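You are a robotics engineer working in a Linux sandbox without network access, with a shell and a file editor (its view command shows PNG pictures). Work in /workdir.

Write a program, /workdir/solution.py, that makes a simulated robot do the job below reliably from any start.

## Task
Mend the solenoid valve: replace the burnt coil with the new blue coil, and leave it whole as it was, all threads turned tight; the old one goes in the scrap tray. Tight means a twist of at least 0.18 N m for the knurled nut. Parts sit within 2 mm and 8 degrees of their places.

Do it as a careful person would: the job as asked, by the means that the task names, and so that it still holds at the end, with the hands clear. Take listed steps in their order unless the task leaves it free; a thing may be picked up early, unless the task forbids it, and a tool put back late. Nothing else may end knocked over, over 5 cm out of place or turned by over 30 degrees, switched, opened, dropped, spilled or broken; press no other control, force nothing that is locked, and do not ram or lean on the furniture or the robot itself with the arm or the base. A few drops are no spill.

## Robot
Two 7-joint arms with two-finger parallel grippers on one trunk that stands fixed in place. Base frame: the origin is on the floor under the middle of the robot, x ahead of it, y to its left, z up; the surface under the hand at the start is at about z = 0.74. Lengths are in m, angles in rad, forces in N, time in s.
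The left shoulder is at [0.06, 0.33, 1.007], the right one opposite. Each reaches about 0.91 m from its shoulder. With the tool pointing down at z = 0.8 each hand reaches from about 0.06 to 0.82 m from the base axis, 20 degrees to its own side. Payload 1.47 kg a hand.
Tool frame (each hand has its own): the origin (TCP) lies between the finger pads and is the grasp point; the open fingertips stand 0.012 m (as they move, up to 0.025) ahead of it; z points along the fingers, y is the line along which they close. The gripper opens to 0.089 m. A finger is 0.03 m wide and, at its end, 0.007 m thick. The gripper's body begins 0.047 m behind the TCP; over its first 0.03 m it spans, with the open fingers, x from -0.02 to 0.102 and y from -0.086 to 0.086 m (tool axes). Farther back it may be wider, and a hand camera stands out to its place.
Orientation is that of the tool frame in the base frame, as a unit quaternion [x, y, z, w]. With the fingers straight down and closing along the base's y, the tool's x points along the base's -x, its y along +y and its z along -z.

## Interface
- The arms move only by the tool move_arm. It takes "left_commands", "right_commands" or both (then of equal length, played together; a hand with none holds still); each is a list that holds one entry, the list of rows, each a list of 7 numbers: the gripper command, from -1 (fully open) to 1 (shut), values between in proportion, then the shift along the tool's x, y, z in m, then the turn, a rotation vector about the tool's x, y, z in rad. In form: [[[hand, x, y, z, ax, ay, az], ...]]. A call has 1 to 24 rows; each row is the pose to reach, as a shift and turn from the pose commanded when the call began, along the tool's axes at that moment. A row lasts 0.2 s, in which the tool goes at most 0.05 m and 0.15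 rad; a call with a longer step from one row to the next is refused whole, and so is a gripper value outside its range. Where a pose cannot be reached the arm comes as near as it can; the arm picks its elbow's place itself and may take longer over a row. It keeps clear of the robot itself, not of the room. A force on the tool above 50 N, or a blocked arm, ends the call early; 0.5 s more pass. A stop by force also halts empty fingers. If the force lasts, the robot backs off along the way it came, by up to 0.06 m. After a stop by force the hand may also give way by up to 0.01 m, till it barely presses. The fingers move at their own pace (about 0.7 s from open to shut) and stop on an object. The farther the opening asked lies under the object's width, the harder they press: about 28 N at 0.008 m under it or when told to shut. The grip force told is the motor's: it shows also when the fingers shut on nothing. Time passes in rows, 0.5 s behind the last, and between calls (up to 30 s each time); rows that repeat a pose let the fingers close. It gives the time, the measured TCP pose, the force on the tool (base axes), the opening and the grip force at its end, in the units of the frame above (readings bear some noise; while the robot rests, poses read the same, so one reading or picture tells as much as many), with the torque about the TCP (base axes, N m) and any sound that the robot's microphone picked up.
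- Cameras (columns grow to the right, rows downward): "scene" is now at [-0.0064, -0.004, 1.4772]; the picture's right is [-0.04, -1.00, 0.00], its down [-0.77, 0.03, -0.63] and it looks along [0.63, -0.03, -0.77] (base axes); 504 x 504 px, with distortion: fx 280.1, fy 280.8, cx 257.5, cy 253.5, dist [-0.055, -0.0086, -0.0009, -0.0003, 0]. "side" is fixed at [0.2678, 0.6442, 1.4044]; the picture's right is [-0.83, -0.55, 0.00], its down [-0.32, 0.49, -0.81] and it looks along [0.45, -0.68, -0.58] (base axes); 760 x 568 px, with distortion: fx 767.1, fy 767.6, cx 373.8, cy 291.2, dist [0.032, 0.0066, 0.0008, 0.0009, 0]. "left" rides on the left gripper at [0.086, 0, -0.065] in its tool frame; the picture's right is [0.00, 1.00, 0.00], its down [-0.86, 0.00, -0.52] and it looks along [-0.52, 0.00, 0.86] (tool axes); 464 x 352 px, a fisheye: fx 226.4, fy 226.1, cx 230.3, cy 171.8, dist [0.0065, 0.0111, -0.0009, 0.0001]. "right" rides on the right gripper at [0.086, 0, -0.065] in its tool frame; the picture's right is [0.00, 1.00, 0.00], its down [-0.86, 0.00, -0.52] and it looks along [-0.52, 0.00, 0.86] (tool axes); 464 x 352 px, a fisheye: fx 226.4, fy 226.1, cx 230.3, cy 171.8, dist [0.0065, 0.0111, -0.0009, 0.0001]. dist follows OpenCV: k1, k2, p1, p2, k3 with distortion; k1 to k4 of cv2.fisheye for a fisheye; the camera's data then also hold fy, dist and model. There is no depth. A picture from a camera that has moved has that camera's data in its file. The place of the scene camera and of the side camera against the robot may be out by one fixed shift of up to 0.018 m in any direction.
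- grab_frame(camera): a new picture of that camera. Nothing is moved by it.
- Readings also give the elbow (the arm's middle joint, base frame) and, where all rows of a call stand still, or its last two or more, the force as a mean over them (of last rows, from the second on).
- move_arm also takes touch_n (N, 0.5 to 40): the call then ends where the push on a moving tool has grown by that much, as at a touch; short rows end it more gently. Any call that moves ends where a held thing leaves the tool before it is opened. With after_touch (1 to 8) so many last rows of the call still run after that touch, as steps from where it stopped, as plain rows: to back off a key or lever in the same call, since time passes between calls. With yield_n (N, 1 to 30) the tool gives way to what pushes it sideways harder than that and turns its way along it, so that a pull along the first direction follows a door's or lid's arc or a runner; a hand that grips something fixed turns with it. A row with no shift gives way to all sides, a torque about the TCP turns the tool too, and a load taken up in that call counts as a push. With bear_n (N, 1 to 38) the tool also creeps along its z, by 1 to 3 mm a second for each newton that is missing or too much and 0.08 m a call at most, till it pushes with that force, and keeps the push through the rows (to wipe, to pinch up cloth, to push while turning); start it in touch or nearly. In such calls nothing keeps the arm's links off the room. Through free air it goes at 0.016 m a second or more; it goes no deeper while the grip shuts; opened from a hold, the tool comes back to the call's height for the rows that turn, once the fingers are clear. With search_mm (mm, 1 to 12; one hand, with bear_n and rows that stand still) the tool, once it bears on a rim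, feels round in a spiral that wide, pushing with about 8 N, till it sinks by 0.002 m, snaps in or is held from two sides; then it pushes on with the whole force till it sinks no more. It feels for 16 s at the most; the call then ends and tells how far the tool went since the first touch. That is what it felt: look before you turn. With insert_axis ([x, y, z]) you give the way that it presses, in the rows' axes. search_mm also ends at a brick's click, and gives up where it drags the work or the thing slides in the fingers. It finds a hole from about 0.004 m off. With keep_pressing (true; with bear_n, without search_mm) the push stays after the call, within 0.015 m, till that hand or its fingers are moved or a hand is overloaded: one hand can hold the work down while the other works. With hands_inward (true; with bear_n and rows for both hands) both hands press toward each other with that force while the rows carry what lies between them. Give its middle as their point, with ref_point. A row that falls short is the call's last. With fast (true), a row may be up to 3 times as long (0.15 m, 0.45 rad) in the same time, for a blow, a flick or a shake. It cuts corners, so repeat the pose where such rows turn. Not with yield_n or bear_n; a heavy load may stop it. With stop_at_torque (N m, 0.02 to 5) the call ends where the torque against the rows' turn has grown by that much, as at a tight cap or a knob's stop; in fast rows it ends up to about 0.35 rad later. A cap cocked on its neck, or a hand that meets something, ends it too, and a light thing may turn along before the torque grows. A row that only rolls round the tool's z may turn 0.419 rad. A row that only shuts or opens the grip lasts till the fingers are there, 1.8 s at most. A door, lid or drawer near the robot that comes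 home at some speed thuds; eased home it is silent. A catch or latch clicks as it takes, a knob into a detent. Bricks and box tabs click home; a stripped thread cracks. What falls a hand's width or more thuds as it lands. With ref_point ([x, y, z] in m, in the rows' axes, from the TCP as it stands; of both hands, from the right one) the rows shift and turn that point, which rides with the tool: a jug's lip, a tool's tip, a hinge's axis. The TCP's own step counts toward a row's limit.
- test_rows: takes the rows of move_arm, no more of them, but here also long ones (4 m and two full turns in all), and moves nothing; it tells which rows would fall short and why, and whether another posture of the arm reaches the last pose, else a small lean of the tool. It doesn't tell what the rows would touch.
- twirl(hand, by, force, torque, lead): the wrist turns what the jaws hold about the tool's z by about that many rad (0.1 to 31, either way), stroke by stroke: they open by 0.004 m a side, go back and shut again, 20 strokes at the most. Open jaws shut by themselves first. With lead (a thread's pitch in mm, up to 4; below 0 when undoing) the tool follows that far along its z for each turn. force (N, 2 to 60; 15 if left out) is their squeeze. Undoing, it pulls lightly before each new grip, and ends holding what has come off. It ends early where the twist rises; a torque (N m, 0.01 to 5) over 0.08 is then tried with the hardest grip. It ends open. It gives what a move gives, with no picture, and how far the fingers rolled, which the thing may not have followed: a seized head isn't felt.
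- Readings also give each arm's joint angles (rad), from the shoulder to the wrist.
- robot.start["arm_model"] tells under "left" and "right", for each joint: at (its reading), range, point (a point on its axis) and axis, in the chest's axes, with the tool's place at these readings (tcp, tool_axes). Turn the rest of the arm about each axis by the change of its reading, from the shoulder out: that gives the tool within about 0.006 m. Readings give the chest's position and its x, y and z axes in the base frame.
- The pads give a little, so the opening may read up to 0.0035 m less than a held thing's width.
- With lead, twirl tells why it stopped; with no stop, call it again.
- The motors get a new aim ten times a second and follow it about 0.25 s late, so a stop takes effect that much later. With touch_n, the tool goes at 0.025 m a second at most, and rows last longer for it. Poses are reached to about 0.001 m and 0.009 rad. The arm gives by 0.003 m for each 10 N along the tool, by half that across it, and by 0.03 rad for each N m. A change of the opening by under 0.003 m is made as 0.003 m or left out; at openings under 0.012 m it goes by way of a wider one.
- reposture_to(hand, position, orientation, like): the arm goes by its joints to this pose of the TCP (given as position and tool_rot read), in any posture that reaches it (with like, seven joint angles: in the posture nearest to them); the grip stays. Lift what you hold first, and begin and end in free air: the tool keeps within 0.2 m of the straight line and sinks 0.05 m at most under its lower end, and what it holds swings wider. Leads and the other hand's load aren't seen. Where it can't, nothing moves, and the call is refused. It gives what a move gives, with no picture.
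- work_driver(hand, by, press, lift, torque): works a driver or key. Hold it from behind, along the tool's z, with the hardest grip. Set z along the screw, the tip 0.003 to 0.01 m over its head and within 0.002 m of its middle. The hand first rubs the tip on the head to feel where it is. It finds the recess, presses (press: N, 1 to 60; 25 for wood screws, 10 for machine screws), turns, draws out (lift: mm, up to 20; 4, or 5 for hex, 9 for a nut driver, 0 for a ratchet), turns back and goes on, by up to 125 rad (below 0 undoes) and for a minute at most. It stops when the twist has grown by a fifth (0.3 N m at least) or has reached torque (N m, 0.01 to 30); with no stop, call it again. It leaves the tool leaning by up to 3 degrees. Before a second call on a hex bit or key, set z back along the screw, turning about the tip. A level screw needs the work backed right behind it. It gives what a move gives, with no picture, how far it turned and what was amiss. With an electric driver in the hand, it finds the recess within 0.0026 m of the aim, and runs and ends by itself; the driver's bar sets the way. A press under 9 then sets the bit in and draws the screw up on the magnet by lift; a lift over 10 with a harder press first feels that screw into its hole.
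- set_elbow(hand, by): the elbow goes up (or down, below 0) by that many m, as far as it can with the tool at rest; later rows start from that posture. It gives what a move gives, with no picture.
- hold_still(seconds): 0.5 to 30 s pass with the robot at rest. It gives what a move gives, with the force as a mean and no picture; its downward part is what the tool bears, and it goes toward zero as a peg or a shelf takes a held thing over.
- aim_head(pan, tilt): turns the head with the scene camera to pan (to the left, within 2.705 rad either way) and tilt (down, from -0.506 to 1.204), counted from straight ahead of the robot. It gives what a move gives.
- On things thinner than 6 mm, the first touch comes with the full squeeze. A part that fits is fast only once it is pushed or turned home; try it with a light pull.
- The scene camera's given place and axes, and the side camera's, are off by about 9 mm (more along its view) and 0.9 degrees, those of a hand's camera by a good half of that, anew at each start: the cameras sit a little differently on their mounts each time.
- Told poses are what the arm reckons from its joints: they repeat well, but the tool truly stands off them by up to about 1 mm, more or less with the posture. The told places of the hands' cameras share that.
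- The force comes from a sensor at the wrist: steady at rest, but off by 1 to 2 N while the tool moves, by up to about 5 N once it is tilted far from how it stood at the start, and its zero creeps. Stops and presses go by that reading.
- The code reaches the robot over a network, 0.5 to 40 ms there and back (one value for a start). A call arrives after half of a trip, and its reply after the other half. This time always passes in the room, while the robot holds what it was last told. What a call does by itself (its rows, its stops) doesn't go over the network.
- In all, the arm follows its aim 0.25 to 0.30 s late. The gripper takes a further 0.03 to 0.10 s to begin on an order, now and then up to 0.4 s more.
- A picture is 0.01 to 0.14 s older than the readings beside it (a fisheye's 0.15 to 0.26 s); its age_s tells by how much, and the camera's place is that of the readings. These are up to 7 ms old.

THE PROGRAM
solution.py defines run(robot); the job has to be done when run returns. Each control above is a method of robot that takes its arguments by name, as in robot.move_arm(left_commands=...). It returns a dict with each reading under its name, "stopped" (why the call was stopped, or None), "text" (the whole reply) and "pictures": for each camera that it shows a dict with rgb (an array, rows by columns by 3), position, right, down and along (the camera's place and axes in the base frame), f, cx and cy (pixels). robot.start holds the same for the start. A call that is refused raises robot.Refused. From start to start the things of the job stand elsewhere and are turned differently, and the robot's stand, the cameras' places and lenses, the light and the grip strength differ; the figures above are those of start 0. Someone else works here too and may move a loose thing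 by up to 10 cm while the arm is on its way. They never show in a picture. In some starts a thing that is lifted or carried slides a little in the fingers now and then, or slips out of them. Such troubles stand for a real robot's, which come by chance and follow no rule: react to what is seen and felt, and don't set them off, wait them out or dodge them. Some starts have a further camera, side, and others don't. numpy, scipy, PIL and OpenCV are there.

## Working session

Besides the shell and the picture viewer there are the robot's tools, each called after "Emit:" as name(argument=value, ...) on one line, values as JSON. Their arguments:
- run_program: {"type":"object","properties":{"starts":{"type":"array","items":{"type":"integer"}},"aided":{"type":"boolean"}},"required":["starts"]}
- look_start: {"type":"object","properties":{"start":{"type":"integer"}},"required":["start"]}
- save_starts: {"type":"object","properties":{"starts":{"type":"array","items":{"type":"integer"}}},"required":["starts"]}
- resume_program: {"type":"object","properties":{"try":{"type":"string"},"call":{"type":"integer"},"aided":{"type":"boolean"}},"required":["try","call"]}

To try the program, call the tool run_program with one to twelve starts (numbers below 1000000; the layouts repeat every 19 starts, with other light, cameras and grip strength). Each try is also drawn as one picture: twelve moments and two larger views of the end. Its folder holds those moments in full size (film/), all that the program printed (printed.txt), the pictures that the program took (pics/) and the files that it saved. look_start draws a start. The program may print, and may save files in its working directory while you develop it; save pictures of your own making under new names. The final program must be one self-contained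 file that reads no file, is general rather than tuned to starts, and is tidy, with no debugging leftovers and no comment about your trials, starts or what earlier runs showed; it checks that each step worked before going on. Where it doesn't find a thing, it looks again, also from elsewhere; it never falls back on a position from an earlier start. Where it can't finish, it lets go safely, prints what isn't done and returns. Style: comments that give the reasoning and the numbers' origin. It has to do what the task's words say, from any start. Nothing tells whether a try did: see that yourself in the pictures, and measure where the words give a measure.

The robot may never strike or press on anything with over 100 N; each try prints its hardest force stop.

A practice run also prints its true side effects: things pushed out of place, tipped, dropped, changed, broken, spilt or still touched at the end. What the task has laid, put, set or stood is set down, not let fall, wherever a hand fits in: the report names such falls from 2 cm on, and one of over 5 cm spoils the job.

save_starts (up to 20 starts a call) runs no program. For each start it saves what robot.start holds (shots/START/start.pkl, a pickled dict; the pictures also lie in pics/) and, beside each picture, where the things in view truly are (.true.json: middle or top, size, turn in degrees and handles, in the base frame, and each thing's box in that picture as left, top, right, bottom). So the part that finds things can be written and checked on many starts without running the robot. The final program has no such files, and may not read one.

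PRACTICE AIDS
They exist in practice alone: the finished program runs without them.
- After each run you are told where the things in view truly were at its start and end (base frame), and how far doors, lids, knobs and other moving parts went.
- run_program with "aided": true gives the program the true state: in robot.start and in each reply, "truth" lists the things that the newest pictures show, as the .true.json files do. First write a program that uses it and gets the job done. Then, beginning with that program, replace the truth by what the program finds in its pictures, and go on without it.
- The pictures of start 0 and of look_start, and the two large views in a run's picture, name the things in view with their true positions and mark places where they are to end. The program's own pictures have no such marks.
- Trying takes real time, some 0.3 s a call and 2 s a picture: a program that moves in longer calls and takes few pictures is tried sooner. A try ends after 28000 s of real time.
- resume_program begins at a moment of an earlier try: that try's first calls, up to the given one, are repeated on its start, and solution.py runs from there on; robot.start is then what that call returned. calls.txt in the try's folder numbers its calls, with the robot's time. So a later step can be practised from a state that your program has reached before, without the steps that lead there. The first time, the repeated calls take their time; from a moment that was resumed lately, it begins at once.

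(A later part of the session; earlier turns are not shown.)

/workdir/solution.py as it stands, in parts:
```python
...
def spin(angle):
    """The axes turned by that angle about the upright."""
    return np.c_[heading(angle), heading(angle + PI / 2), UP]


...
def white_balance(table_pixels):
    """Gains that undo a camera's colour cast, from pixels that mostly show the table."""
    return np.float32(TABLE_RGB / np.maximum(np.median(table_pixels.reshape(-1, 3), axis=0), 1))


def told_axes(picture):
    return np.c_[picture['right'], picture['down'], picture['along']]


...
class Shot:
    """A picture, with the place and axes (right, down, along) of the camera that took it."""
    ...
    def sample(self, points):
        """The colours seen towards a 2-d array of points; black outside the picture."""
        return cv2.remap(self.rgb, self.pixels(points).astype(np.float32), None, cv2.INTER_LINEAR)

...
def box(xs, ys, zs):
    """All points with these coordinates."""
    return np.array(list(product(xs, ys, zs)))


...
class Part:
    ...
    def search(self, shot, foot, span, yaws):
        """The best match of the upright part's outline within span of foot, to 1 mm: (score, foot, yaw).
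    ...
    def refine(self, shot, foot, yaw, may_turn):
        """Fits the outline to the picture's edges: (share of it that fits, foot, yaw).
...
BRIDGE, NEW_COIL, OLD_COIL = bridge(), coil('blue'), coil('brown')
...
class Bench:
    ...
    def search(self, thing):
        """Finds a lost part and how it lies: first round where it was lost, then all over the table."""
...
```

Emit:
run_program(starts=[3010,3011,3012,3013,3014,3015,3016,3017,3018,3019,3020,3021])

```text
start 3010: the program ran to its end; ended at 1153 s after 803 calls; force stops 0; side effects: none; picture: runs/046_start3010/film.png
truly, at the start (base frame, m): grey coil middle [0.62, 0.101, 0.801], turned -90.0 degrees; blue coil middle [0.47, -0.091, 0.761], turned -86.0 degrees; clamp bridge middle [0.627, 0.065, 0.838], turned -90.0 degrees; knurled nut middle [0.627, 0.101, 0.84], turned -90.0 degrees; knurled nut middle [0.627, 0.029, 0.84], turned -90.0 degrees; burnt coil middle [0.62, 0.029, 0.801], turned -90.0 degrees; scrap tray inside top [0.638, -0.23, 0.744], turned -67.0 degrees; ribbed parts board middle [0.627, 0.295, 0.75], turned -90.0 degrees
truly, at the end (base frame, m): grey coil middle [0.62, 0.101, 0.801], turned -90.0 degrees; blue coil middle [0.621, 0.029, 0.801], turned -91.0 degrees; clamp bridge middle [0.627, 0.066, 0.838], turned -91.0 degrees; knurled nut middle [0.627, 0.101, 0.84], turned 44.0 degrees; knurled nut middle [0.627, 0.029, 0.84], turned -22.0 degrees; burnt coil middle [0.632, -0.23, 0.765], turned -105.0 degrees; scrap tray inside top [0.638, -0.23, 0.744], turned -67.0 degrees; ribbed parts board middle [0.627, 0.295, 0.75], turned -90.0 degrees; scrap tray middle [0.638, -0.23, 0.755], turned -67.0 degrees
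The valve is mended.

start 3011: the program ran to its end; ended at 1213 s after 849 calls; force stops 0; side effects: none; picture: runs/046_start3011/film.png
truly, at the start (base frame, m): grey coil middle [0.62, 0.201, 0.801], turned -90.0 degrees; blue coil middle [0.504, 0.099, 0.761], turned -88.0 degrees; clamp bridge middle [0.627, 0.165, 0.838], turned -90.0 degrees; knurled nut middle [0.627, 0.201, 0.84], turned -90.0 degrees; knurled nut middle [0.627, 0.129, 0.84], turned -90.0 degrees; burnt coil middle [0.62, 0.129, 0.801], turned -90.0 degrees; scrap tray inside top [0.627, -0.179, 0.744], turned -83.0 degrees; scrap tray middle [0.627, -0.179, 0.755], turned -83.0 degrees; ribbed parts board middle [0.627, 0.395, 0.75], turned -90.0 degrees
truly, at the end (base frame, m): grey coil middle [0.62, 0.201, 0.801], turned -90.0 degrees; blue coil middle [0.621, 0.129, 0.801], turned -89.0 degrees; clamp bridge middle [0.627, 0.165, 0.838], turned -90.0 degrees; knurled nut middle [0.627, 0.201, 0.84], turned -55.0 degrees; knurled nut middle [0.627, 0.129, 0.84], turned -35.0 degrees; burnt coil middle [0.623, -0.175, 0.765], turned -120.0 degrees; scrap tray inside top [0.627, -0.179, 0.744], turned -83.0 degrees; ribbed parts board middle [0.627, 0.395, 0.75], turned -90.0 degrees; scrap tray middle [0.627, -0.179, 0.755], turned -83.0 degrees
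The valve is mended.

start 3012: the program ran to its end; ended at 1181 s after 817 calls; force stops 0; side effects: none; picture: runs/046_start3012/film.png
truly, at the start (base frame, m): grey coil middle [0.57, 0.151, 0.801], turned -90.0 degrees; blue coil middle [0.643, 0.084, 0.761], turned -20.0 degrees; clamp bridge middle [0.577, 0.115, 0.838], turned -90.0 degrees; knurled nut middle [0.577, 0.151, 0.84], turned -90.0 degrees; knurled nut middle [0.577, 0.079, 0.84], turned -90.0 degrees; burnt coil middle [0.57, 0.079, 0.801], turned -90.0 degrees; scrap tray inside top [0.606, -0.179, 0.744], turned 144.0 degrees; ribbed parts board middle [0.577, 0.345, 0.75], turned -90.0 degrees; scrap tray middle [0.606, -0.179, 0.755], turned 144.0 degrees
truly, at the end (base frame, m): grey coil middle [0.57, 0.151, 0.801], turned -90.0 degrees; blue coil middle [0.571, 0.079, 0.801], turned -91.0 degrees; clamp bridge middle [0.576, 0.115, 0.838], turned -90.0 degrees; knurled nut middle [0.577, 0.151, 0.84], turned -43.0 degrees; knurled nut middle [0.577, 0.079, 0.84], turned 42.0 degrees; burnt coil middle [0.603, -0.175, 0.765], turned -120.0 degrees; scrap tray inside top [0.606, -0.179, 0.744], turned 144.0 degrees; ribbed parts board middle [0.577, 0.345, 0.75], turned -90.0 degrees; scrap tray middle [0.606, -0.179, 0.755], turned 144.0 degrees
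The valve is mended.

start 3013: the program ran to its end; ended at 1719 s after 1172 calls; force stops 0; side effects: none; picture: runs/046_start3013/film.png
truly, at the start (base frame, m): grey coil middle [0.67, 0.151, 0.801], turned -90.0 degrees; blue coil middle [0.523, 0.003, 0.761], turned 133.0 degrees; clamp bridge middle [0.677, 0.115, 0.838], turned -90.0 degrees; knurled nut middle [0.677, 0.151, 0.84], turned -90.0 degrees; knurled nut middle [0.677, 0.079, 0.84], turned -90.0 degrees; burnt coil middle [0.67, 0.079, 0.801], turned -90.0 degrees; scrap tray inside top [0.572, -0.163, 0.744], turned -55.0 degrees; scrap tray middle [0.572, -0.163, 0.755], turned -55.0 degrees
truly, at the end (base frame, m): grey coil middle [0.67, 0.151, 0.801], turned -90.0 degrees; blue coil middle [0.67, 0.079, 0.801], turned -89.0 degrees; clamp bridge middle [0.677, 0.115, 0.838], turned -90.0 degrees; knurled nut middle [0.677, 0.151, 0.84], turned 131.0 degrees; knurled nut middle [0.677, 0.079, 0.84], turned -49.0 degrees; burnt coil middle [0.571, -0.164, 0.765], turned -103.0 degrees; scrap tray inside top [0.572, -0.163, 0.744], turned -55.0 degrees; scrap tray middle [0.572, -0.163, 0.755], turned -55.0 degrees; ribbed parts board middle [0.677, 0.345, 0.75], turned -90.0 degrees
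Trying again: the seal ring slipped out of the fingers.
Trying again: the nut slipped out of the fingers.
Trying again: the nut is no longer where it was seen.
Trying again: the nut slipped out of the fingers.
The valve is mended.

start 3014: the program ran to its end; ended at 1193 s after 853 calls; force stops 0; side effects: none; picture: runs/046_start3014/film.png
truly, at the start (base frame, m): grey coil middle [0.57, 0.201, 0.801], turned -90.0 degrees; blue coil middle [0.668, 0.145, 0.761], turned -76.0 degrees; clamp bridge middle [0.577, 0.165, 0.838], turned -90.0 degrees; knurled nut middle [0.577, 0.201, 0.84], turned -90.0 degrees; knurled nut middle [0.577, 0.129, 0.84], turned -90.0 degrees; burnt coil middle [0.57, 0.129, 0.801], turned -90.0 degrees; scrap tray inside top [0.46, -0.022, 0.744], turned -56.0 degrees; scrap tray middle [0.46, -0.022, 0.755], turned -56.0 degrees; ribbed parts board middle [0.577, 0.395, 0.75], turned -90.0 degrees
truly, at the end (base frame, m): grey coil middle [0.57, 0.201, 0.801], turned -90.0 degrees; blue coil middle [0.571, 0.129, 0.801], turned -89.0 degrees; clamp bridge middle [0.577, 0.166, 0.838], turned -90.0 degrees; knurled nut middle [0.577, 0.201, 0.84], turned -45.0 degrees; knurled nut middle [0.577, 0.129, 0.84], turned 44.0 degrees; burnt coil middle [0.451, -0.021, 0.765], turned -120.0 degrees; scrap tray inside top [0.46, -0.022, 0.744], turned -56.0 degrees; ribbed parts board middle [0.577, 0.395, 0.75], turned -90.0 degrees
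Trying again: the new coil is no longer where it was seen.
The valve is mended.

start 3015: the program ran to its end; ended at 1270 s after 898 calls; force stops 0; side effects: none; picture: runs/046_start3015/film.png
truly, at the start (base frame, m): grey coil middle [0.62, 0.251, 0.801], turned -90.0 degrees; blue coil middle [0.689, 0.129, 0.761], turned 160.0 degrees; clamp bridge middle [0.627, 0.215, 0.838], turned -90.0 degrees; knurled nut middle [0.627, 0.251, 0.84], turned -90.0 degrees; knurled nut middle [0.627, 0.179, 0.84], turned -90.0 degrees; burnt coil middle [0.62, 0.179, 0.801], turned -90.0 degrees; scrap tray inside top [0.584, -0.07, 0.744], turned -52.0 degrees; ribbed parts board middle [0.627, 0.445, 0.75], turned -90.0 degrees; scrap tray middle [0.584, -0.07, 0.755], turned -52.0 degrees
truly, at the end (base frame, m): grey coil middle [0.62, 0.251, 0.801], turned -90.0 degrees; blue coil middle [0.62, 0.18, 0.801], turned -90.0 degrees; seal ring middle [0.627, 0.251, 0.824], turned -90.0 degrees; seal ring middle [0.627, 0.179, 0.824], turned -91.0 degrees; clamp bridge middle [0.328, 0.048, 0.751], turned -119.0 degrees; knurled nut middle [0.461, 0.179, 0.748], turned -94.0 degrees; knurled nut middle [0.46, 0.25, 0.748], turned -86.0 degrees; burnt coil middle [0.566, -0.077, 0.765], turned -120.0 degrees; scrap tray inside top [0.584, -0.07, 0.744], turned -52.0 degrees; ribbed parts board middle [0.627, 0.445, 0.75], turned -90.0 degrees; scrap tray middle [0.584, -0.07, 0.755], turned -52.0 degrees
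Trying again: the bridge is no longer where it was seen.
Trying again: the bridge is no longer where it was seen.
Trying again: the bridge is no longer where it was seen.
Trying again: the bridge is no longer where it was seen.
Trying again: the bridge is no longer where it was seen.
Trying again: the bridge is no longer where it was seen.
Trying again: the bridge is no longer where it was seen.
Trying again: the bridge is no longer where it was seen.
Trying again: the bridge is no longer where it was seen.
Trying again: the bridge is no longer where it was seen.
Trying again: the bridge is no longer where it was seen.
Trying again: the bridge is no longer where it was seen.
Stopped, because the bridge is no longer where it was seen. Not done: fit the bridge; screw on the first nut; screw on the second nut; tighten the first nut; tighten the second nut.

start 3016: the program ran to its end; ended at 1174 s after 823 calls; force stops 0; side effects: none; picture: runs/046_start3016/film.png
truly, at the start (base frame, m): grey coil middle [0.57, 0.151, 0.801], turned -90.0 degrees; blue coil middle [0.698, -0.036, 0.761], turned 155.0 degrees; clamp bridge middle [0.577, 0.115, 0.838], turned -90.0 degrees; knurled nut middle [0.577, 0.151, 0.84], turned -90.0 degrees; knurled nut middle [0.577, 0.079, 0.84], turned -90.0 degrees; burnt coil middle [0.57, 0.079, 0.801], turned -90.0 degrees; scrap tray inside top [0.618, -0.178, 0.744], turned -88.0 degrees; ribbed parts board middle [0.577, 0.345, 0.75], turned -90.0 degrees; scrap tray middle [0.618, -0.178, 0.755], turned -88.0 degrees
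truly, at the end (base frame, m): grey coil middle [0.57, 0.151, 0.801], turned -90.0 degrees; blue coil middle [0.57, 0.079, 0.801], turned -89.0 degrees; clamp bridge middle [0.577, 0.115, 0.838], turned -90.0 degrees; knurled nut middle [0.577, 0.151, 0.84], turned -51.0 degrees; knurled nut middle [0.577, 0.079, 0.84], turned -14.0 degrees; burnt coil middle [0.617, -0.179, 0.765], turned -120.0 degrees; scrap tray inside top [0.618, -0.178, 0.744], turned -88.0 degrees; ribbed parts board middle [0.577, 0.345, 0.75], turned -90.0 degrees; scrap tray middle [0.618, -0.178, 0.755], turned -88.0 degrees
The valve is mended.

start 3017: the program ran to its end; ended at 1155 s after 807 calls; force stops 0; side effects: none; picture: runs/046_start3017/film.png
truly, at the start (base frame, m): grey coil middle [0.57, 0.201, 0.801], turned -90.0 degrees; blue coil middle [0.614, 0.003, 0.761], turned -108.0 degrees; clamp bridge middle [0.577, 0.165, 0.838], turned -90.0 degrees; knurled nut middle [0.577, 0.201, 0.84], turned -90.0 degrees; knurled nut middle [0.577, 0.129, 0.84], turned -90.0 degrees; burnt coil middle [0.57, 0.129, 0.801], turned -90.0 degrees; scrap tray inside top [0.433, 0.013, 0.744], turned 71.0 degrees; scrap tray middle [0.433, 0.013, 0.755], turned 71.0 degrees
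truly, at the end (base frame, m): grey coil middle [0.57, 0.201, 0.801], turned -90.0 degrees; blue coil middle [0.57, 0.13, 0.801], turned -89.0 degrees; clamp bridge middle [0.578, 0.165, 0.838], turned -90.0 degrees; knurled nut middle [0.577, 0.201, 0.84], turned -53.0 degrees; knurled nut middle [0.577, 0.129, 0.84], turned 43.0 degrees; burnt coil middle [0.427, 0.016, 0.765], turned -120.0 degrees; scrap tray inside top [0.433, 0.013, 0.744], turned 71.0 degrees; ribbed parts board middle [0.577, 0.395, 0.75], turned -90.0 degrees
The valve is mended.

start 3018: the program ran to its end; ended at 1195 s after 871 calls; force stops 0; side effects: none; picture: runs/046_start3018/film.png
truly, at the start (base frame, m): grey coil middle [0.67, 0.251, 0.801], turned -90.0 degrees; blue coil middle [0.665, 0.058, 0.761], turned 102.0 degrees; clamp bridge middle [0.677, 0.215, 0.838], turned -90.0 degrees; knurled nut middle [0.677, 0.251, 0.84], turned -90.0 degrees; knurled nut middle [0.677, 0.179, 0.84], turned -90.0 degrees; burnt coil middle [0.67, 0.179, 0.801], turned -90.0 degrees; scrap tray inside top [0.617, -0.091, 0.744], turned -101.0 degrees; scrap tray middle [0.617, -0.091, 0.755], turned -101.0 degrees; ribbed parts board middle [0.677, 0.445, 0.75], turned -90.0 degrees
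truly, at the end (base frame, m): grey coil middle [0.67, 0.251, 0.801], turned -90.0 degrees; blue coil middle [0.67, 0.179, 0.801], turned -89.0 degrees; clamp bridge middle [0.678, 0.215, 0.838], turned -90.0 degrees; knurled nut middle [0.677, 0.251, 0.84], turned -20.0 degrees; knurled nut middle [0.677, 0.179, 0.84], turned -31.0 degrees; burnt coil middle [0.613, -0.091, 0.765], turned -105.0 degrees; scrap tray inside top [0.617, -0.091, 0.744], turned -101.0 degrees; ribbed parts board middle [0.677, 0.445, 0.75], turned -90.0 degrees; scrap tray middle [0.617, -0.091, 0.755], turned -101.0 degrees
Trying again: the nut is no longer where it was seen.
The valve is mended.

start 3019: the program ran to its end; ended at 1184 s after 846 calls; force stops 0; side effects: none; picture: runs/046_start3019/film.png
truly, at the start (base frame, m): grey coil middle [0.57, 0.151, 0.801], turned -90.0 degrees; blue coil middle [0.639, 0.017, 0.761], turned -108.0 degrees; clamp bridge middle [0.577, 0.115, 0.838], turned -90.0 degrees; knurled nut middle [0.577, 0.151, 0.84], turned -90.0 degrees; knurled nut middle [0.577, 0.079, 0.84], turned -90.0 degrees; burnt coil middle [0.57, 0.079, 0.801], turned -90.0 degrees; scrap tray inside top [0.468, -0.073, 0.744], turned -119.0 degrees; scrap tray middle [0.468, -0.073, 0.755], turned -119.0 degrees; ribbed parts board middle [0.577, 0.345, 0.75], turned -90.0 degrees
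truly, at the end (base frame, m): grey coil middle [0.57, 0.151, 0.801], turned -90.0 degrees; blue coil middle [0.57, 0.079, 0.801], turned -89.0 degrees; clamp bridge middle [0.577, 0.116, 0.838], turned -90.0 degrees; knurled nut middle [0.577, 0.151, 0.84], turned 35.0 degrees; knurled nut middle [0.577, 0.079, 0.84], turned -12.0 degrees; burnt coil middle [0.462, -0.071, 0.765], turned -106.0 degrees; scrap tray inside top [0.468, -0.073, 0.744], turned -119.0 degrees; ribbed parts board middle [0.577, 0.345, 0.75], turned -90.0 degrees; scrap tray middle [0.468, -0.073, 0.755], turned -119.0 degrees
Trying again: the new coil is no longer where it was seen.
The valve is mended.

start 3020: the program ran to its end; ended at 1196 s after 829 calls; force stops 0; side effects: none; picture: runs/046_start3020/film.png
truly, at the start (base frame, m): grey coil middle [0.62, 0.101, 0.801], turned -90.0 degrees; blue coil middle [0.713, 0.046, 0.761], turned -30.0 degrees; clamp bridge middle [0.627, 0.065, 0.838], turned -90.0 degrees; knurled nut middle [0.627, 0.101, 0.84], turned -90.0 degrees; knurled nut middle [0.627, 0.029, 0.84], turned -90.0 degrees; burnt coil middle [0.62, 0.029, 0.801], turned -90.0 degrees; scrap tray inside top [0.475, -0.105, 0.744], turned -57.0 degrees; scrap tray middle [0.475, -0.105, 0.755], turned -57.0 degrees; ribbed parts board middle [0.627, 0.295, 0.75], turned -90.0 degrees
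truly, at the end (base frame, m): grey coil middle [0.62, 0.101, 0.801], turned -90.0 degrees; blue coil middle [0.621, 0.029, 0.801], turned -91.0 degrees; clamp bridge middle [0.627, 0.066, 0.838], turned -90.0 degrees; knurled nut middle [0.627, 0.101, 0.84], turned 39.0 degrees; knurled nut middle [0.627, 0.029, 0.84], turned -17.0 degrees; burnt coil middle [0.472, -0.103, 0.765], turned -105.0 degrees; scrap tray inside top [0.475, -0.105, 0.744], turned -57.0 degrees; ribbed parts board middle [0.627, 0.295, 0.75], turned -90.0 degrees; scrap tray middle [0.475, -0.105, 0.755], turned -57.0 degrees
The valve is mended.

start 3021: the program ran to its end; ended at 1216 s after 872 calls; force stops 0; side effects: none; picture: runs/046_start3021/film.png
truly, at the start (base frame, m): grey coil middle [0.62, 0.151, 0.801], turned -90.0 degrees; blue coil middle [0.716, 0.081, 0.761], turned 28.0 degrees; clamp bridge middle [0.627, 0.115, 0.838], turned -90.0 degrees; knurled nut middle [0.627, 0.151, 0.84], turned -90.0 degrees; knurled nut middle [0.627, 0.079, 0.84], turned -90.0 degrees; burnt coil middle [0.62, 0.079, 0.801], turned -90.0 degrees; scrap tray inside top [0.61, -0.075, 0.744], turned -111.0 degrees; ribbed parts board middle [0.627, 0.345, 0.75], turned -90.0 degrees; scrap tray middle [0.61, -0.075, 0.755], turned -111.0 degrees
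truly, at the end (base frame, m): grey coil middle [0.62, 0.151, 0.801], turned -90.0 degrees; blue coil middle [0.621, 0.079, 0.801], turned -89.0 degrees; clamp bridge middle [0.628, 0.116, 0.838], turned -90.0 degrees; knurled nut middle [0.627, 0.151, 0.84], turned -101.0 degrees; knurled nut middle [0.627, 0.079, 0.84], turned 62.0 degrees; burnt coil middle [0.602, -0.073, 0.765], turned -90.0 degrees; scrap tray inside top [0.61, -0.075, 0.744], turned -111.0 degrees; ribbed parts board middle [0.627, 0.345, 0.75], turned -90.0 degrees; scrap tray middle [0.61, -0.075, 0.755], turned -111.0 degrees
Trying again: the new coil is no longer where it was seen.
The valve is mended.
```

```bash
cd /workdir; ls runs/046_start3015 runs/046_start3015/pics | head -30; ls runs/046_start3015/pics | wc -l; cat dev/seq.py; cat dev/ps.py; wc -l runs/046_start3015/calls.txt; grep -n grab runs/046_start3015/calls.txt | sed -n 30,75p | cut -c1-150
```

```text
runs/046_start3015:
calls.txt
film
film.png
pics
printed.txt
solution.py

runs/046_start3015/pics:
000_left.json
000_left.png
000_right.json
000_right.png
000_scene.json
000_scene.png
000_side.json
000_side.png
006_scene.json
006_scene.png
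009_left.json
009_left.png
013_left.json
013_left.png
017_left.json
017_left.png
020_left.json
020_left.png
024_left.json
024_left.png
027_left.json
320
import sys,glob,json,os,numpy as np
d=sys.argv[1]; lo,hi=(map(int,sys.argv[2:4]) if len(sys.argv)>2 else (64,9999))
out=[]
for f in sorted(glob.glob(d+'/pics/*.json')):
    n,cam=os.path.basename(f)[:-5].split('_')[:2]; j=json.load(open(f))
    if lo<=int(n)<=hi: out.append(f"{int(n)}{cam[0]}({j['position'][0]:.2f},{j['position'][1]:.2f},{j['position'][2]:.2f})")
print(' '.join(out))
import sys,glob,cv2,numpy as np
T=[]
for a in sys.argv[2:]:
    d,*ns=a.split(':')
    for n in ns:
        f=[f for f in glob.glob(f'/workdir/runs/{d}/pics/*.png') if int(f.split('/')[-1].split('_')[0])==int(n)][0]
        im=cv2.imread(f)[60:330,70:400].copy(); cv2.putText(im,f'{d[-4:]}:{n}',(4,16),0,.55,(0,255,255),1); T.append(im)
c=int(sys.argv[1])
while len(T)%c: T.append(T[0]*0)
cv2.imwrite('/tmp/s1.png',np.vstack([np.hstack(T[i:i+c]) for i in range(0,len(T),c)]))
898 runs/046_start3015/calls.txt
420:420 584.4 s grab_frame
433:433 598.8 s grab_frame
437:437 603.5 s grab_frame
447:447 614.6 s grab_frame
450:450 618.1 s grab_frame
454:454 623.9 s grab_frame
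461:461 636.2 s grab_frame
466:466 643.4 s grab_frame
469:469 647.6 s grab_frame
472:472 651.7 s grab_frame
475:475 655.9 s grab_frame
478:478 658.5 s grab_frame
481:481 662.7 s grab_frame
484:484 666.8 s grab_frame
487:487 671.0 s grab_frame
490:490 674.5 s grab_frame
494:494 681.5 s grab_frame
501:501 694.5 s grab_frame
506:506 701.1 s grab_frame
509:509 705.3 s grab_frame
512:512 709.5 s grab_frame
515:515 713.6 s grab_frame
518:518 716.9 s grab_frame
521:521 721.0 s grab_frame
524:524 725.2 s grab_frame
527:527 729.3 s grab_frame
530:530 732.7 s grab_frame
534:534 739.8 s grab_frame
541:541 751.5 s grab_frame
546:546 758.5 s grab_frame
549:549 762.6 s grab_frame
552:552 766.8 s grab_frame
555:555 771.0 s grab_frame
558:558 773.7 s grab_frame
561:561 777.8 s grab_frame
564:564 782.1 s grab_frame
567:567 786.2 s grab_frame
570:570 789.6 s grab_frame
574:574 796.8 s grab_frame
581:581 808.5 s grab_frame
586:586 815.5 s grab_frame
589:589 819.7 s grab_frame
592:592 823.9 s grab_frame
595:595 828.0 s grab_frame
598:598 830.6 s grab_frame
601:601 834.9 s grab_frame
```

View /workdir/runs/046_start3015/film.png

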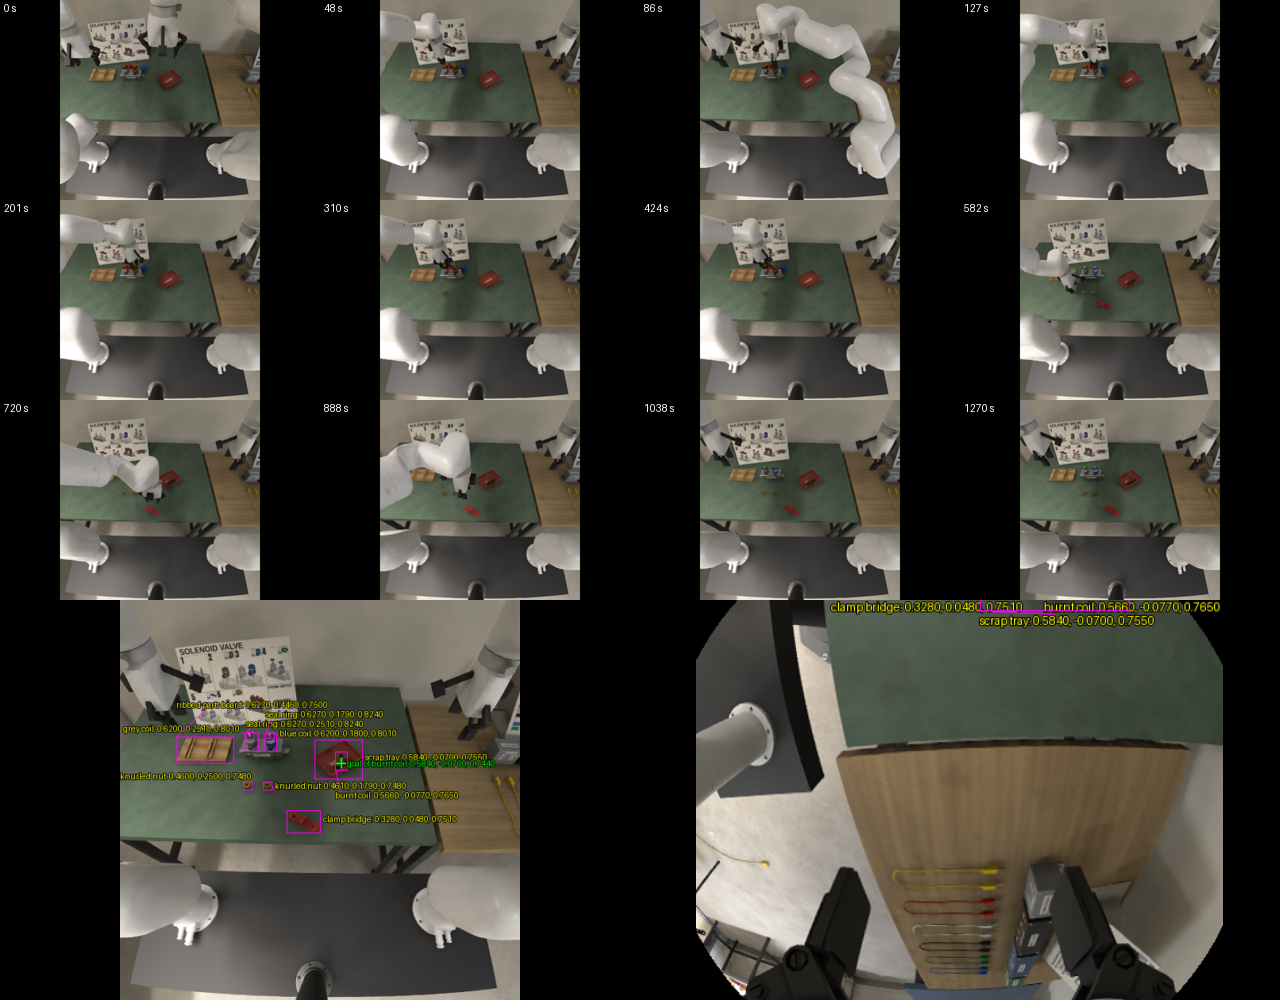

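```bash
cd /workdir; python3 dev/seq.py runs/046_start3015 300 620; python3 dev/ps.py 4 046_start3015:454:461:466:490:494:501:534:541; sed -n 450,505p runs/046_start3015/calls.txt | cut -c1-160
```

```text
424l(0.55,-0.10,1.02) 427l(0.67,0.10,0.96) 432l(0.66,0.21,0.89) 444l(0.66,0.21,0.85) 449l(0.56,0.13,0.97) 459l(0.55,0.13,0.92) 462l(0.47,0.30,0.97) 467l(0.48,0.23,0.85) 480l(0.48,0.23,0.83) 484l(0.60,0.09,0.95) 495l(0.60,0.09,0.93) 498l(0.36,0.08,0.96) 502l(0.45,0.06,0.87) 509r(0.58,-0.04,1.02) 514l(0.27,0.07,1.02) 518l(0.39,-0.00,1.02) 521l(0.48,0.11,1.02) 524l(0.37,0.21,1.02) 527l(0.37,0.20,0.92) 530l(0.48,0.10,0.92) 533l(0.39,-0.01,0.92) 536l(0.27,0.06,0.92) 539l(0.35,0.09,0.96) 544l(0.45,0.06,0.87) 551r(0.58,-0.05,1.02) 556l(0.27,0.07,1.02) 559l(0.39,-0.00,1.02) 562l(0.48,0.11,1.02) 565l(0.37,0.21,1.02) 568l(0.35,0.14,0.92) 572l(0.43,0.03,0.92) 575l(0.33,-0.07,0.92) 578l(0.22,0.02,0.92) 581l(0.30,0.04,0.96) 585l(0.40,0.01,0.87) 592r(0.58,-0.04,1.02) 598l(0.22,0.03,1.02) 601l(0.33,-0.06,1.02) 604l(0.43,0.04,1.02) 607l(0.35,0.15,1.02) 610l(0.35,0.14,0.92) 613l(0.43,0.03,0.92) 616l(0.32,-0.07,0.92) 619l(0.22,0.03,0.92)
450 618.1 s grab_frame
451 621.9 s move_arm
452 622.9 s move_arm
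453 623.9 s move_arm
454 623.9 s grab_frame
455 625.2 s move_arm
456 627.4 s move_arm
457 629.3 s move_arm
458 631.8 s reposture_to
459 635.2 s move_arm
460 636.2 s move_arm
461 636.2 s grab_frame
462 637.4 s move_arm
463 639.5 s reposture_to
464 642.4 s move_arm
465 643.4 s move_arm
466 643.4 s grab_frame
467 646.6 s move_arm
468 647.5 s move_arm
469 647.6 s grab_frame
470 650.7 s move_arm
471 651.7 s move_arm
472 651.7 s grab_frame
473 654.9 s move_arm
474 655.9 s move_arm
475 655.9 s grab_frame
476 657.5 s move_arm
477 658.5 s move_arm
478 658.5 s grab_frame
479 661.7 s move_arm
480 662.6 s move_arm
481 662.7 s grab_frame
482 665.9 s move_arm
483 666.8 s move_arm
484 666.8 s grab_frame
485 670.0 s move_arm
486 671.0 s move_arm
487 671.0 s grab_frame
488 673.6 s move_arm
489 674.5 s move_arm
490 674.5 s grab_frame
491 679.5 s move_arm
492 680.5 s move_arm
493 681.4 s move_arm
494 681.5 s grab_frame
495 682.8 s move_arm
496 685.0 s move_arm
497 686.9 s move_arm
498 689.4 s reposture_to
499 692.8 s move_arm
500 694.5 s move_arm
501 694.5 s grab_frame
502 695.9 s move_arm
503 697.2 s reposture_to
504 700.1 s move_arm
505 701.1 s move_armTraceback (most recent call last):
  File "/workdir/dev/ps.py", line 6, in <module>
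    f=[f for f in glob.glob(f'/workdir/runs/{d}/pics/*.png') if int(f.split('/')[-1].split('_')[0])==int(n)][0]
      ~~~~~~~~~~~~~~~~~~~~~~~~~~~~~~~~~~~~~~~~~~~~~~~~~~~~~~~~~~~~~~~~~~~~~~~~~~~~~~~~~~~~~~~~~~~~~~~~~~~~~~^^^
IndexError: list index out of range
```

View /tmp/s1.png

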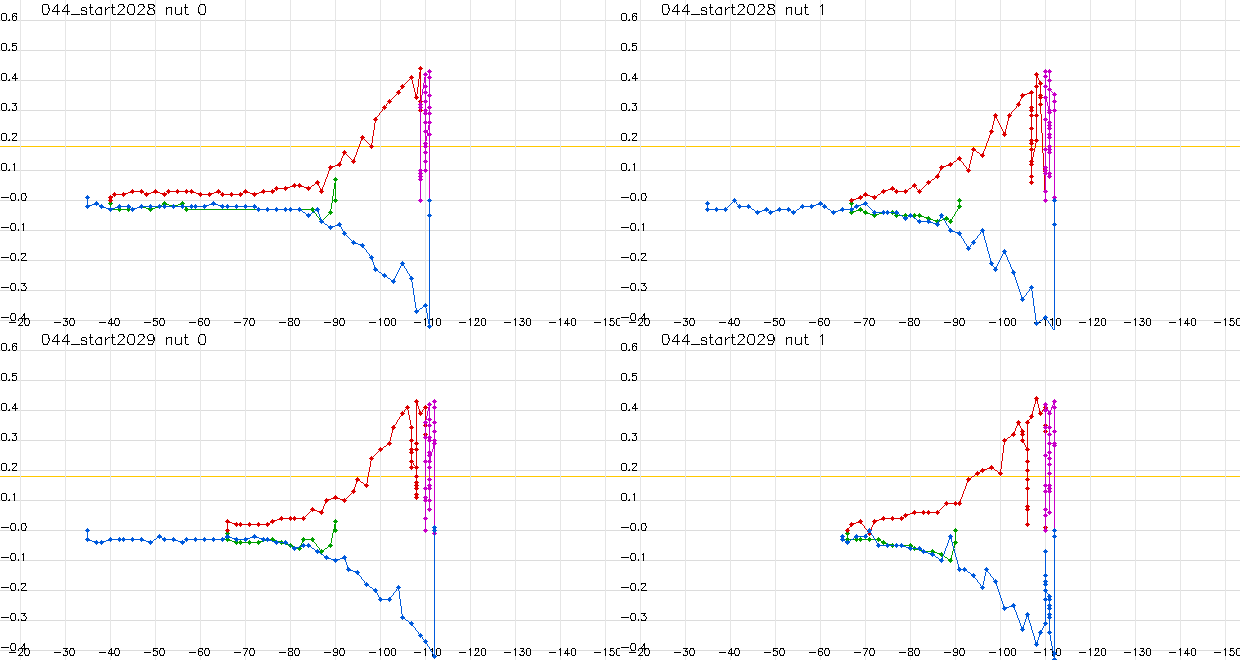

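```bash
cd /workdir; python3 dev/seq.py runs/046_start3015 620 2000; python3 dev/ps.py 4 046_start3015:498:502:539:544:581:585:536:578
```

```text
622l(0.30,0.04,0.96) 626l(0.40,0.01,0.87) 634r(0.58,-0.04,1.02) 639l(0.22,0.03,1.02) 642l(0.33,-0.06,1.02) 645l(0.43,0.04,1.02) 648l(0.35,0.15,1.02) 651l(0.35,0.14,0.92) 654l(0.43,0.03,0.92) 657l(0.32,-0.07,0.92) 661l(0.22,0.03,0.92) 664l(0.30,0.04,0.96) 668l(0.40,0.01,0.87) 675r(0.58,-0.04,1.02) 680l(0.22,0.03,1.03) 683l(0.33,-0.06,1.02) 686l(0.43,0.04,1.02) 690l(0.35,0.15,1.02) 693l(0.35,0.14,0.92) 696l(0.43,0.03,0.92) 699l(0.33,-0.07,0.92) 702l(0.22,0.03,0.92) 705l(0.30,0.04,0.96) 709l(0.40,0.01,0.87) 716r(0.58,-0.05,1.02) 722l(0.22,0.03,1.02) 725l(0.33,-0.06,1.02) 728l(0.43,0.04,1.02) 731l(0.35,0.15,1.02) 734l(0.35,0.14,0.92) 737l(0.43,0.03,0.92) 740l(0.33,-0.07,0.92) 743l(0.22,0.03,0.92) 746l(0.30,0.04,0.96) 750l(0.40,0.01,0.87) 758r(0.58,-0.05,1.02) 763l(0.22,0.03,1.02) 766l(0.33,-0.06,1.02) 769l(0.43,0.04,1.02) 772l(0.35,0.15,1.02) 775l(0.35,0.14,0.92) 778l(0.43,0.03,0.92) 781l(0.32,-0.07,0.92) 784l(0.22,0.02,0.92) 787l(0.30,0.04,0.96) 791l(0.40,0.01,0.87) 799r(0.58,-0.04,1.02) 804l(0.22,0.03,1.02) 807l(0.33,-0.06,1.02) 810l(0.43,0.04,1.02) 813l(0.35,0.15,1.02) 816l(0.35,0.14,0.92) 819l(0.43,0.03,0.92) 822l(0.32,-0.07,0.92) 825l(0.22,0.03,0.92) 828l(0.30,0.04,0.96) 832l(0.40,0.01,0.87) 840r(0.58,-0.05,1.02) 845l(0.22,0.03,1.02) 848l(0.33,-0.06,1.02) 851l(0.43,0.04,1.02) 854l(0.35,0.15,1.02) 857l(0.35,0.14,0.92) 860l(0.43,0.03,0.92) 863l(0.32,-0.07,0.92) 866l(0.22,0.02,0.92) 869l(0.30,0.04,0.96) 873l(0.40,0.01,0.87) 881r(0.58,-0.04,1.02) 886l(0.22,0.03,1.02) 889l(0.33,-0.06,1.02) 892l(0.43,0.04,1.02) 895l(0.35,0.15,1.02) 898l(0.35,0.14,0.92) 901l(0.43,0.03,0.92) 904l(0.32,-0.07,0.92) 907l(0.22,0.03,0.92) 910l(0.30,0.04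,0.96) 914l(0.40,0.01,0.87) 922r(0.58,-0.05,1.03) 927l(0.22,0.03,1.02) 930l(0.33,-0.06,1.02) 933l(0.43,0.04,1.02) 936l(0.35,0.15,1.02) 939l(0.35,0.14,0.92) 942l(0.43,0.03,0.92) 945l(0.32,-0.07,0.92) 948l(0.22,0.03,0.92) 951l(0.30,0.04,0.96) 955l(0.40,0.01,0.87)
```

View /tmp/s1.png

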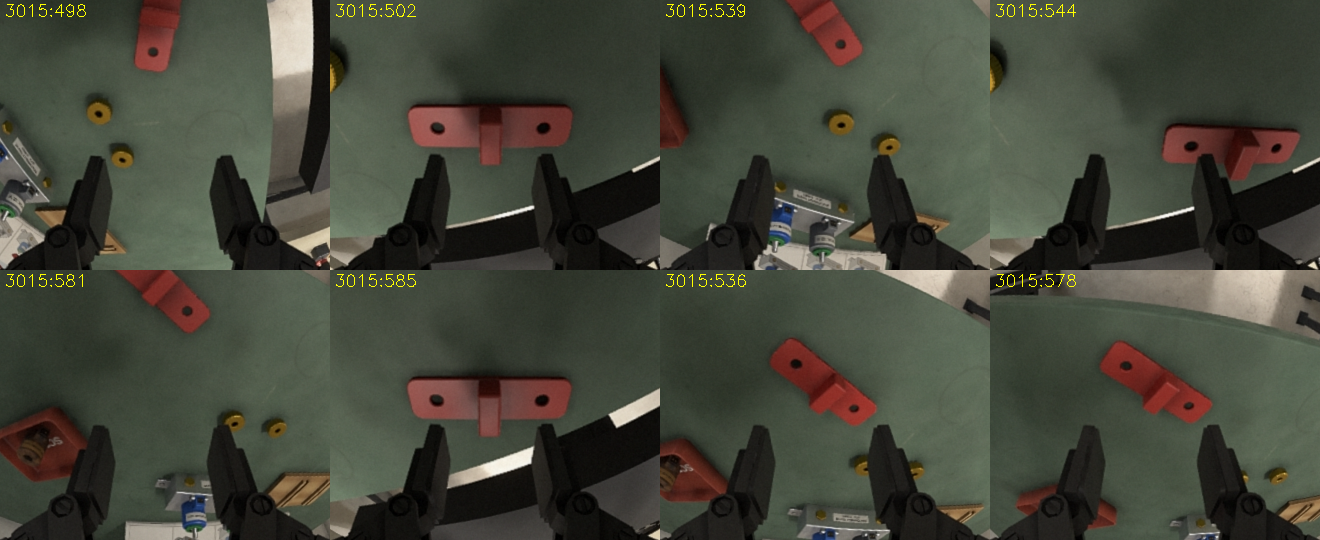

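```bash
cd /workdir; ls dev; cat > /tmp/a.py <<'E'
import sys,json,cv2,numpy as np
sys.path.insert(0,'/workdir')
import solution as S
def load(d,n,cam='left'):
    j=json.load(open(f'/workdir/runs/{d}/pics/{n:03d}_{cam}.json')); j['rgb']=cv2.imread(f'/workdir/runs/{d}/pics/{n:03d}_{cam}.png')[...,::-1].copy(); return j
d='046_start3015'
p=load(d,9); gain=S.white_balance(p['rgb'][20:150,60:-60]); print(gain)
for n,foot,yaw in (585,(0.328,0.048,0.74),-119),(581,(0.328,0.048,0.74),-119),(578,(0.328,0.048,0.74),-119):
    p=load(d,n); sh=S.Shot(p,gain,p['position'],S.told_axes(p))
    foot=np.array(foot); yaw*=S.DEGREE
    sc,f,y=S.BRIDGE.search(sh,foot,0.02,yaw+4*S.DEGREE*np.arange(-2,3))
    print(n,sc,f,y/S.DEGREE,S.BRIDGE.refine(sh,f,y,True))
    pts=f+S.box([-0.05,-0.045,-0.025,-.02,.02,0.025,0.045,.05],[-0.012,0.012],[0.005])@S.spin(y).T
    rgb=sh.sample(pts[None])[0]
    print(np.round(rgb.mean(0)),np.round(np.log(rgb[:,0]/rgb[:,1]),2),np.round(np.log(rgb[:,2]/rgb[:,1]),2))
E
python3 /tmp/a.py
```

```text
base.py
caltest.py
cam.py
curve.py
curveplot.py
data.py
drops.py
ed.py
fake.py
flip.py
hv.py
hv2.py
kin.py
leaf.py
lg.sh
lint.py
mont.py
mounts.pkl
nooks.py
ov.py
plot.py
ps.py
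ptest.py
pv.py
righting.py
s_motion.py
seq.py
sheet.py
slides.py
stale.py
state.py
undo.py
upside.py
v0.py
x_hand.py
[1.2846388 1.5873016 1.7565376]
585 0.2460066 [0.323 0.051 0.74 ] -119.0 (np.float64(0.06115224450992578), array([0.32170925, 0.05023889, 0.74      ]), np.float64(-2.106341060072369))
[166. 116. 118.] [0.4  0.3  0.42 0.29 0.32 0.23 0.22 0.23 0.31 0.27 0.34 0.36 0.57 0.54
 0.58 0.55] [ 0.01  0.03  0.02  0.03  0.01  0.03  0.04  0.05  0.03  0.01  0.01  0.02
  0.01 -0.01 -0.02  0.01]
581 0.9252171 [0.328 0.047 0.74 ] -119.0 (np.float64(0.5710984959594188), array([0.32764234, 0.04698993, 0.74      ]), np.float64(-2.0768547299225677))
[152.  73.  70.] [0.68 0.76 0.65 0.7  0.65 0.74 0.6  0.69 0.76 0.81 0.76 0.82 0.78 0.84
 0.75 0.84] [-0.02 -0.03 -0.03 -0.04 -0.03 -0.03 -0.02 -0.04 -0.03 -0.03 -0.06 -0.05
 -0.06 -0.02 -0.03 -0.07]
578 0.8668856 [0.33  0.048 0.74 ] -119.0 (np.float64(0.5812581894149269), array([0.32976895, 0.04835288, 0.74      ]), np.float64(-2.071196106298969))
[166.  70.  66.] [0.9  0.87 0.86 0.83 0.83 0.79 0.9  0.84 0.82 0.88 0.86 0.94 0.89 0.86
 0.8  0.88] [-0.07 -0.08 -0.06 -0.05 -0.05 -0.07 -0.04 -0.05 -0.07 -0.11 -0.09 -0.07
 -0.06 -0.09 -0.09 -0.06]
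```

```bash
cd /workdir; sed -n 262,284p src/c_job.py; cat src/d_dev.py | sed -n 1,110p; grep -h "^m " runs/045_start2030/dev.txt | sed -n 60,75p; ls runs | sed 's/_start.*//' | sort | uniq -c | tail -30 | tr '\n' ' '; df -h . | tail -1
```

```text
            elif thing.upright and thing.foot[2] < self.table + 0.005:
                thing.stand(at_height(thing.foot, self.table), thing.yaw)
                thing.lost = False
            elif not (over_seat and self.check_seat(arm, thing)):
                self.shift(thing)
            if not thing.lost:
                return
        raise Stuck(f'the {thing.name} could not be stood upright')

    def fetch(self, thing, arms, goal=None, goal_yaw=None):
        """Takes an upright part with one of these arms so that it can be put at goal.

        What none of them reaches both here and there is first stood between the two arms.
        """
        for _ in range(3):
            if not thing.seated:
                in_reach = arms[0].stretch(thing.foot + 0.1 * UP) < REACH
                self.locate(thing, arms[0] if in_reach else self.nearest(thing.foot))
            grasp = self.plan(thing, arms, goal, goal_yaw)
            if grasp:
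                self.take(thing, grasp)
                return grasp._replace(yaw=grasp.arm.yaw)
            self.shift(thing)


# ===== development logging (not part of the final program)
import functools, pickle, traceback, time
_F = open('dev.txt', 'w', buffering=1)
_state = dict(depth=0, truth={}, n=0, clock=0)
np.set_printoptions(precision=4, suppress=True, linewidth=250)
_KEY = {'nut': 'knurled nut', 'bridge': 'clamp bridge', 'seal ring': 'ring', 'burnt coil': 'burnt coil', 'new coil': 'blue coil'}
def _s(x):
    if isinstance(x, Arm): return x.side[0].upper()
    if isinstance(x, Thing): return x.name
    if isinstance(x, (Shot, dict)): return type(x).__name__
    if isinstance(x, (list, tuple)): return '(' + ' '.join(map(_s, x[:6])) + ')'
    if isinstance(x, np.ndarray): return str(x.ravel()[:6])
    if isinstance(x, (float, np.floating)): return '%.4f' % x
    if callable(x): return 'fn'
    return str(x)
def _log(*a): print(' ' * _state['depth'] + ' '.join(map(str, a)), file=_F)
def _trace(cls, name, after=None):
    f = getattr(cls, name)
    @functools.wraps(f)
    def g(self, *a, **k):
        _log(f"[{_state['n']} t{_state['clock']:.0f}]", name, *map(_s, a), *[f'{x}={_s(y)}' for x, y in k.items()])
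        _state['depth'] += 1
        try:
            r = f(self, *a, **k)
            if r is not None or after: _log('->', _s(r) if r is not None else '', after(self, *a) if after else '')
            return r
        except (Mishap, Stuck) as e:
            if not hasattr(e, 'told'): _log('!!', type(e).__name__, e); e.told = 1
            raise
        finally: _state['depth'] -= 1
    setattr(cls, name, g)
def _true(thing):
    c = [x for x in _state['truth'] or [] if _KEY[thing.name] in x['name']]
    if not c: return None
    x = min(c, key=lambda x: np.linalg.norm(np.array(x['centre']) - thing.points().mean(0)))
    coil = 'coil' in thing.name
    yaw = np.radians(x['yaw'] - 90 * coil)
    return np.array(x['centre']) - thing.part.points[:, 2].max() / 2 * UP - coil * 0.0065 * heading(yaw), yaw, x.get('tilt'), x['centre']
def _err(thing):
    t = _true(thing)
    me = f'{thing.name} {thing.foot} yaw {thing.yaw / DEGREE:.0f} lean {np.degrees(np.arccos(np.clip(thing.axes[2, 2], -1, 1))):.0f}'
    return me + (f' ERR {np.round((thing.foot - t[0]) * 1000, 1)} dyaw {wrap(thing.yaw - t[1]) / DEGREE:.0f} TRUE {t[3]} tilt {t[2]}' if t else ' no truth')
for _n in 'survey learn_camera find_new_coil fetch take put_aside set_down fit remove_nut start_nut tighten remove scrap install install_nut back_off plan overview reach_for shift recover blobs find_slot'.split():
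    _trace(Job, _n)
_trace(Job, 'find_tray', lambda j, *a: f"TRAY {j.tray[0]} {j.tray[1] / DEGREE:.0f} {[(x['centre'], x['yaw']) for x in _state['truth'] or [] if x['name'] == 'scrap tray'][:1]}")
_trace(Job, 'feel_height', lambda j, a: j.table)
_trace(Job, 'map_valve', lambda j, *a: (j.ring.shares, j.facing, [(a.side, a.stems[:, :2].ravel()) for a in j.arms]))
_trace(Job, 'locate', lambda j, t, *a: _err(t))
_trace(Job, 'search', lambda j, t, *a: 'FOUND ' + _err(t))
_trace(Job, 'check_seat', lambda j, a, t: 'SEAT ' + _err(t))
_trace(Arm, 'rise', lambda a, *r: f"{a.read('position')} F {a.read('ft_force')} q2 {a.read('joint angles')[2]}")
_look = Arm.look
def _l(self):
    r = _look(self)
    if self.held and (t := _true(self.held)):
        _log(f"HELD {self.held.name} {np.round(self.offset * 1000, 1)} TRUE {np.round((t[0] - self.place) @ self.axes * 1000, 1)} dyaw {wrap(self.held.yaw - t[1]) / DEGREE:.0f} tilt {t[2]}")
    return r
Arm.look = _l
_attach = Arm.attach
def _at(self, thing):
    _attach(self, thing); _log(f"ATTACH {thing.name} {np.round(self.offset * 1000, 1)} yaw {thing.yaw / DEGREE:.0f} w {self.held_width} f {self.read('finger_force')}")
Arm.attach = _at
_refine, _search, _find_pose = Part.refine, Part.search, Part.find_pose
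def _r(self, *a):
    r = _refine(self, *a); _state['q'] = r[0]; return r
def _se(self, *a):
    r = _search(self, *a); _state['s'] = r[0]; return r
_poses, _shots = [], []
def _pack(shot): return dict(lens=shot.lens, gain=(shot.rgb.sum((0, 1)) / shot.lens['rgb'].sum((0, 1))), position=shot.position, axes=shot.axes)
def _fp(self, shots, middle):
    t = time.time(); r = _find_pose(self, shots, middle)
    _log('pose', self.colour, 'pic', _state.get('pic'), middle, '-> %.2f' % r[0], r[1], 'up', r[2][:, 2], '%.1fs' % (time.time() - t))
    _poses.append(dict(colour=self.colour, n=_state.get('pic'), shots=list(map(_pack, shots)), middle=middle, result=r, truth=_state['truth']))
    return r
Part.refine, Part.search, Part.find_pose = _r, _se, _fp
_measure = Part.measure
def _m(self, shot, *a, **k):
    r = _measure(self, shot, *a, **k)
    if _state.get('cal') is None:
        _log('m', self.colour + '*' * (self is UPTURNED_NUT), 'pic', _state.get('pic'), 'at', a[0], '-> %.2f %.2f' % (_state['s'], _state['q']), r and (f'{np.round((r.foot - a[0])[:2] * 1000, 1)} {wrap(r.yaw - a[1]) / DEGREE:.0f}'))
        _shots.append(dict(_pack(shot), colour=self.colour, n=_state.get('pic'), args=a, result=r and tuple(r[:2]), truth=_state['truth'], by=[f.name for f in traceback.extract_stack() if f.name not in ('g', '_m', '<genexpr>')][-2:]))
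    return r
Part.measure = _m
_cal = Arm.calibrate
def _c(self, *a):
    _state['cal'] = 1
    r = _cal(self, *a); _state['cal'] = None
    _log('cal', len(a[0]), r); return r
Arm.calibrate = _c
class _Proxy:
    def __init__(s, robot): s._r = robot; s.start = robot.start; s.Refused = robot.Refused
    def __getattr__(s, name):
        def call(**k):
            _state['n'] += 1
            try: r = getattr(s._r, name)(**k)
            except s.Refused as e:
                _log('REFUSED', name, e); raise
            _state['clock'] = r.get('clock', _state['clock'])
            if name == 'grab_frame': _state['truth'] = r.get('truth'); _state['pic'] = _state['n']
            side = 'left' if 'left_commands' in k else 'right'
            if r.get('stopped') and 'changed by as much' not in r['stopped']: _log('STOP', _state['n'], r['stopped'][:110], r.get(side + '_position'))
            if 'yield_n' in k or 'search_mm' in k: _log('SEARCH' if 'search_mm' in k else 'PRESS', _state['n'], r[side + '_position'], r[side + '_ft_force'])
            for line in r.get('text', '').split('\n'):
                if any(w in line for w in ('sound', 'heard', 'thud', 'crack', 'click', 'short')): _log('TEXT', _state['n'], line[:160])
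            if name == 'move_arm' and any(f.name == 'tighten' for f in traceback.extract_stack()):
                print(_state['n'], r[side + '_joint angles'][6], r[side + '_ft_torque'][2], r[side + '_grip_width'], r[side + '_finger_force'], file=_T)
            return r
        return call
     12 017       1 018       1 019       1 020       1 021       6 022       3 023       1 024       1 025       1 026       4 027       1 028       1 029       1 030       1 031       6 032       2 033       1 034       1 035      12 036       8 037       8 038       6 039       4 040      10 041       4 042       3 043       2 044       6 045      12 046 /dev/vda        252G  6.5G   75G   9% /
```

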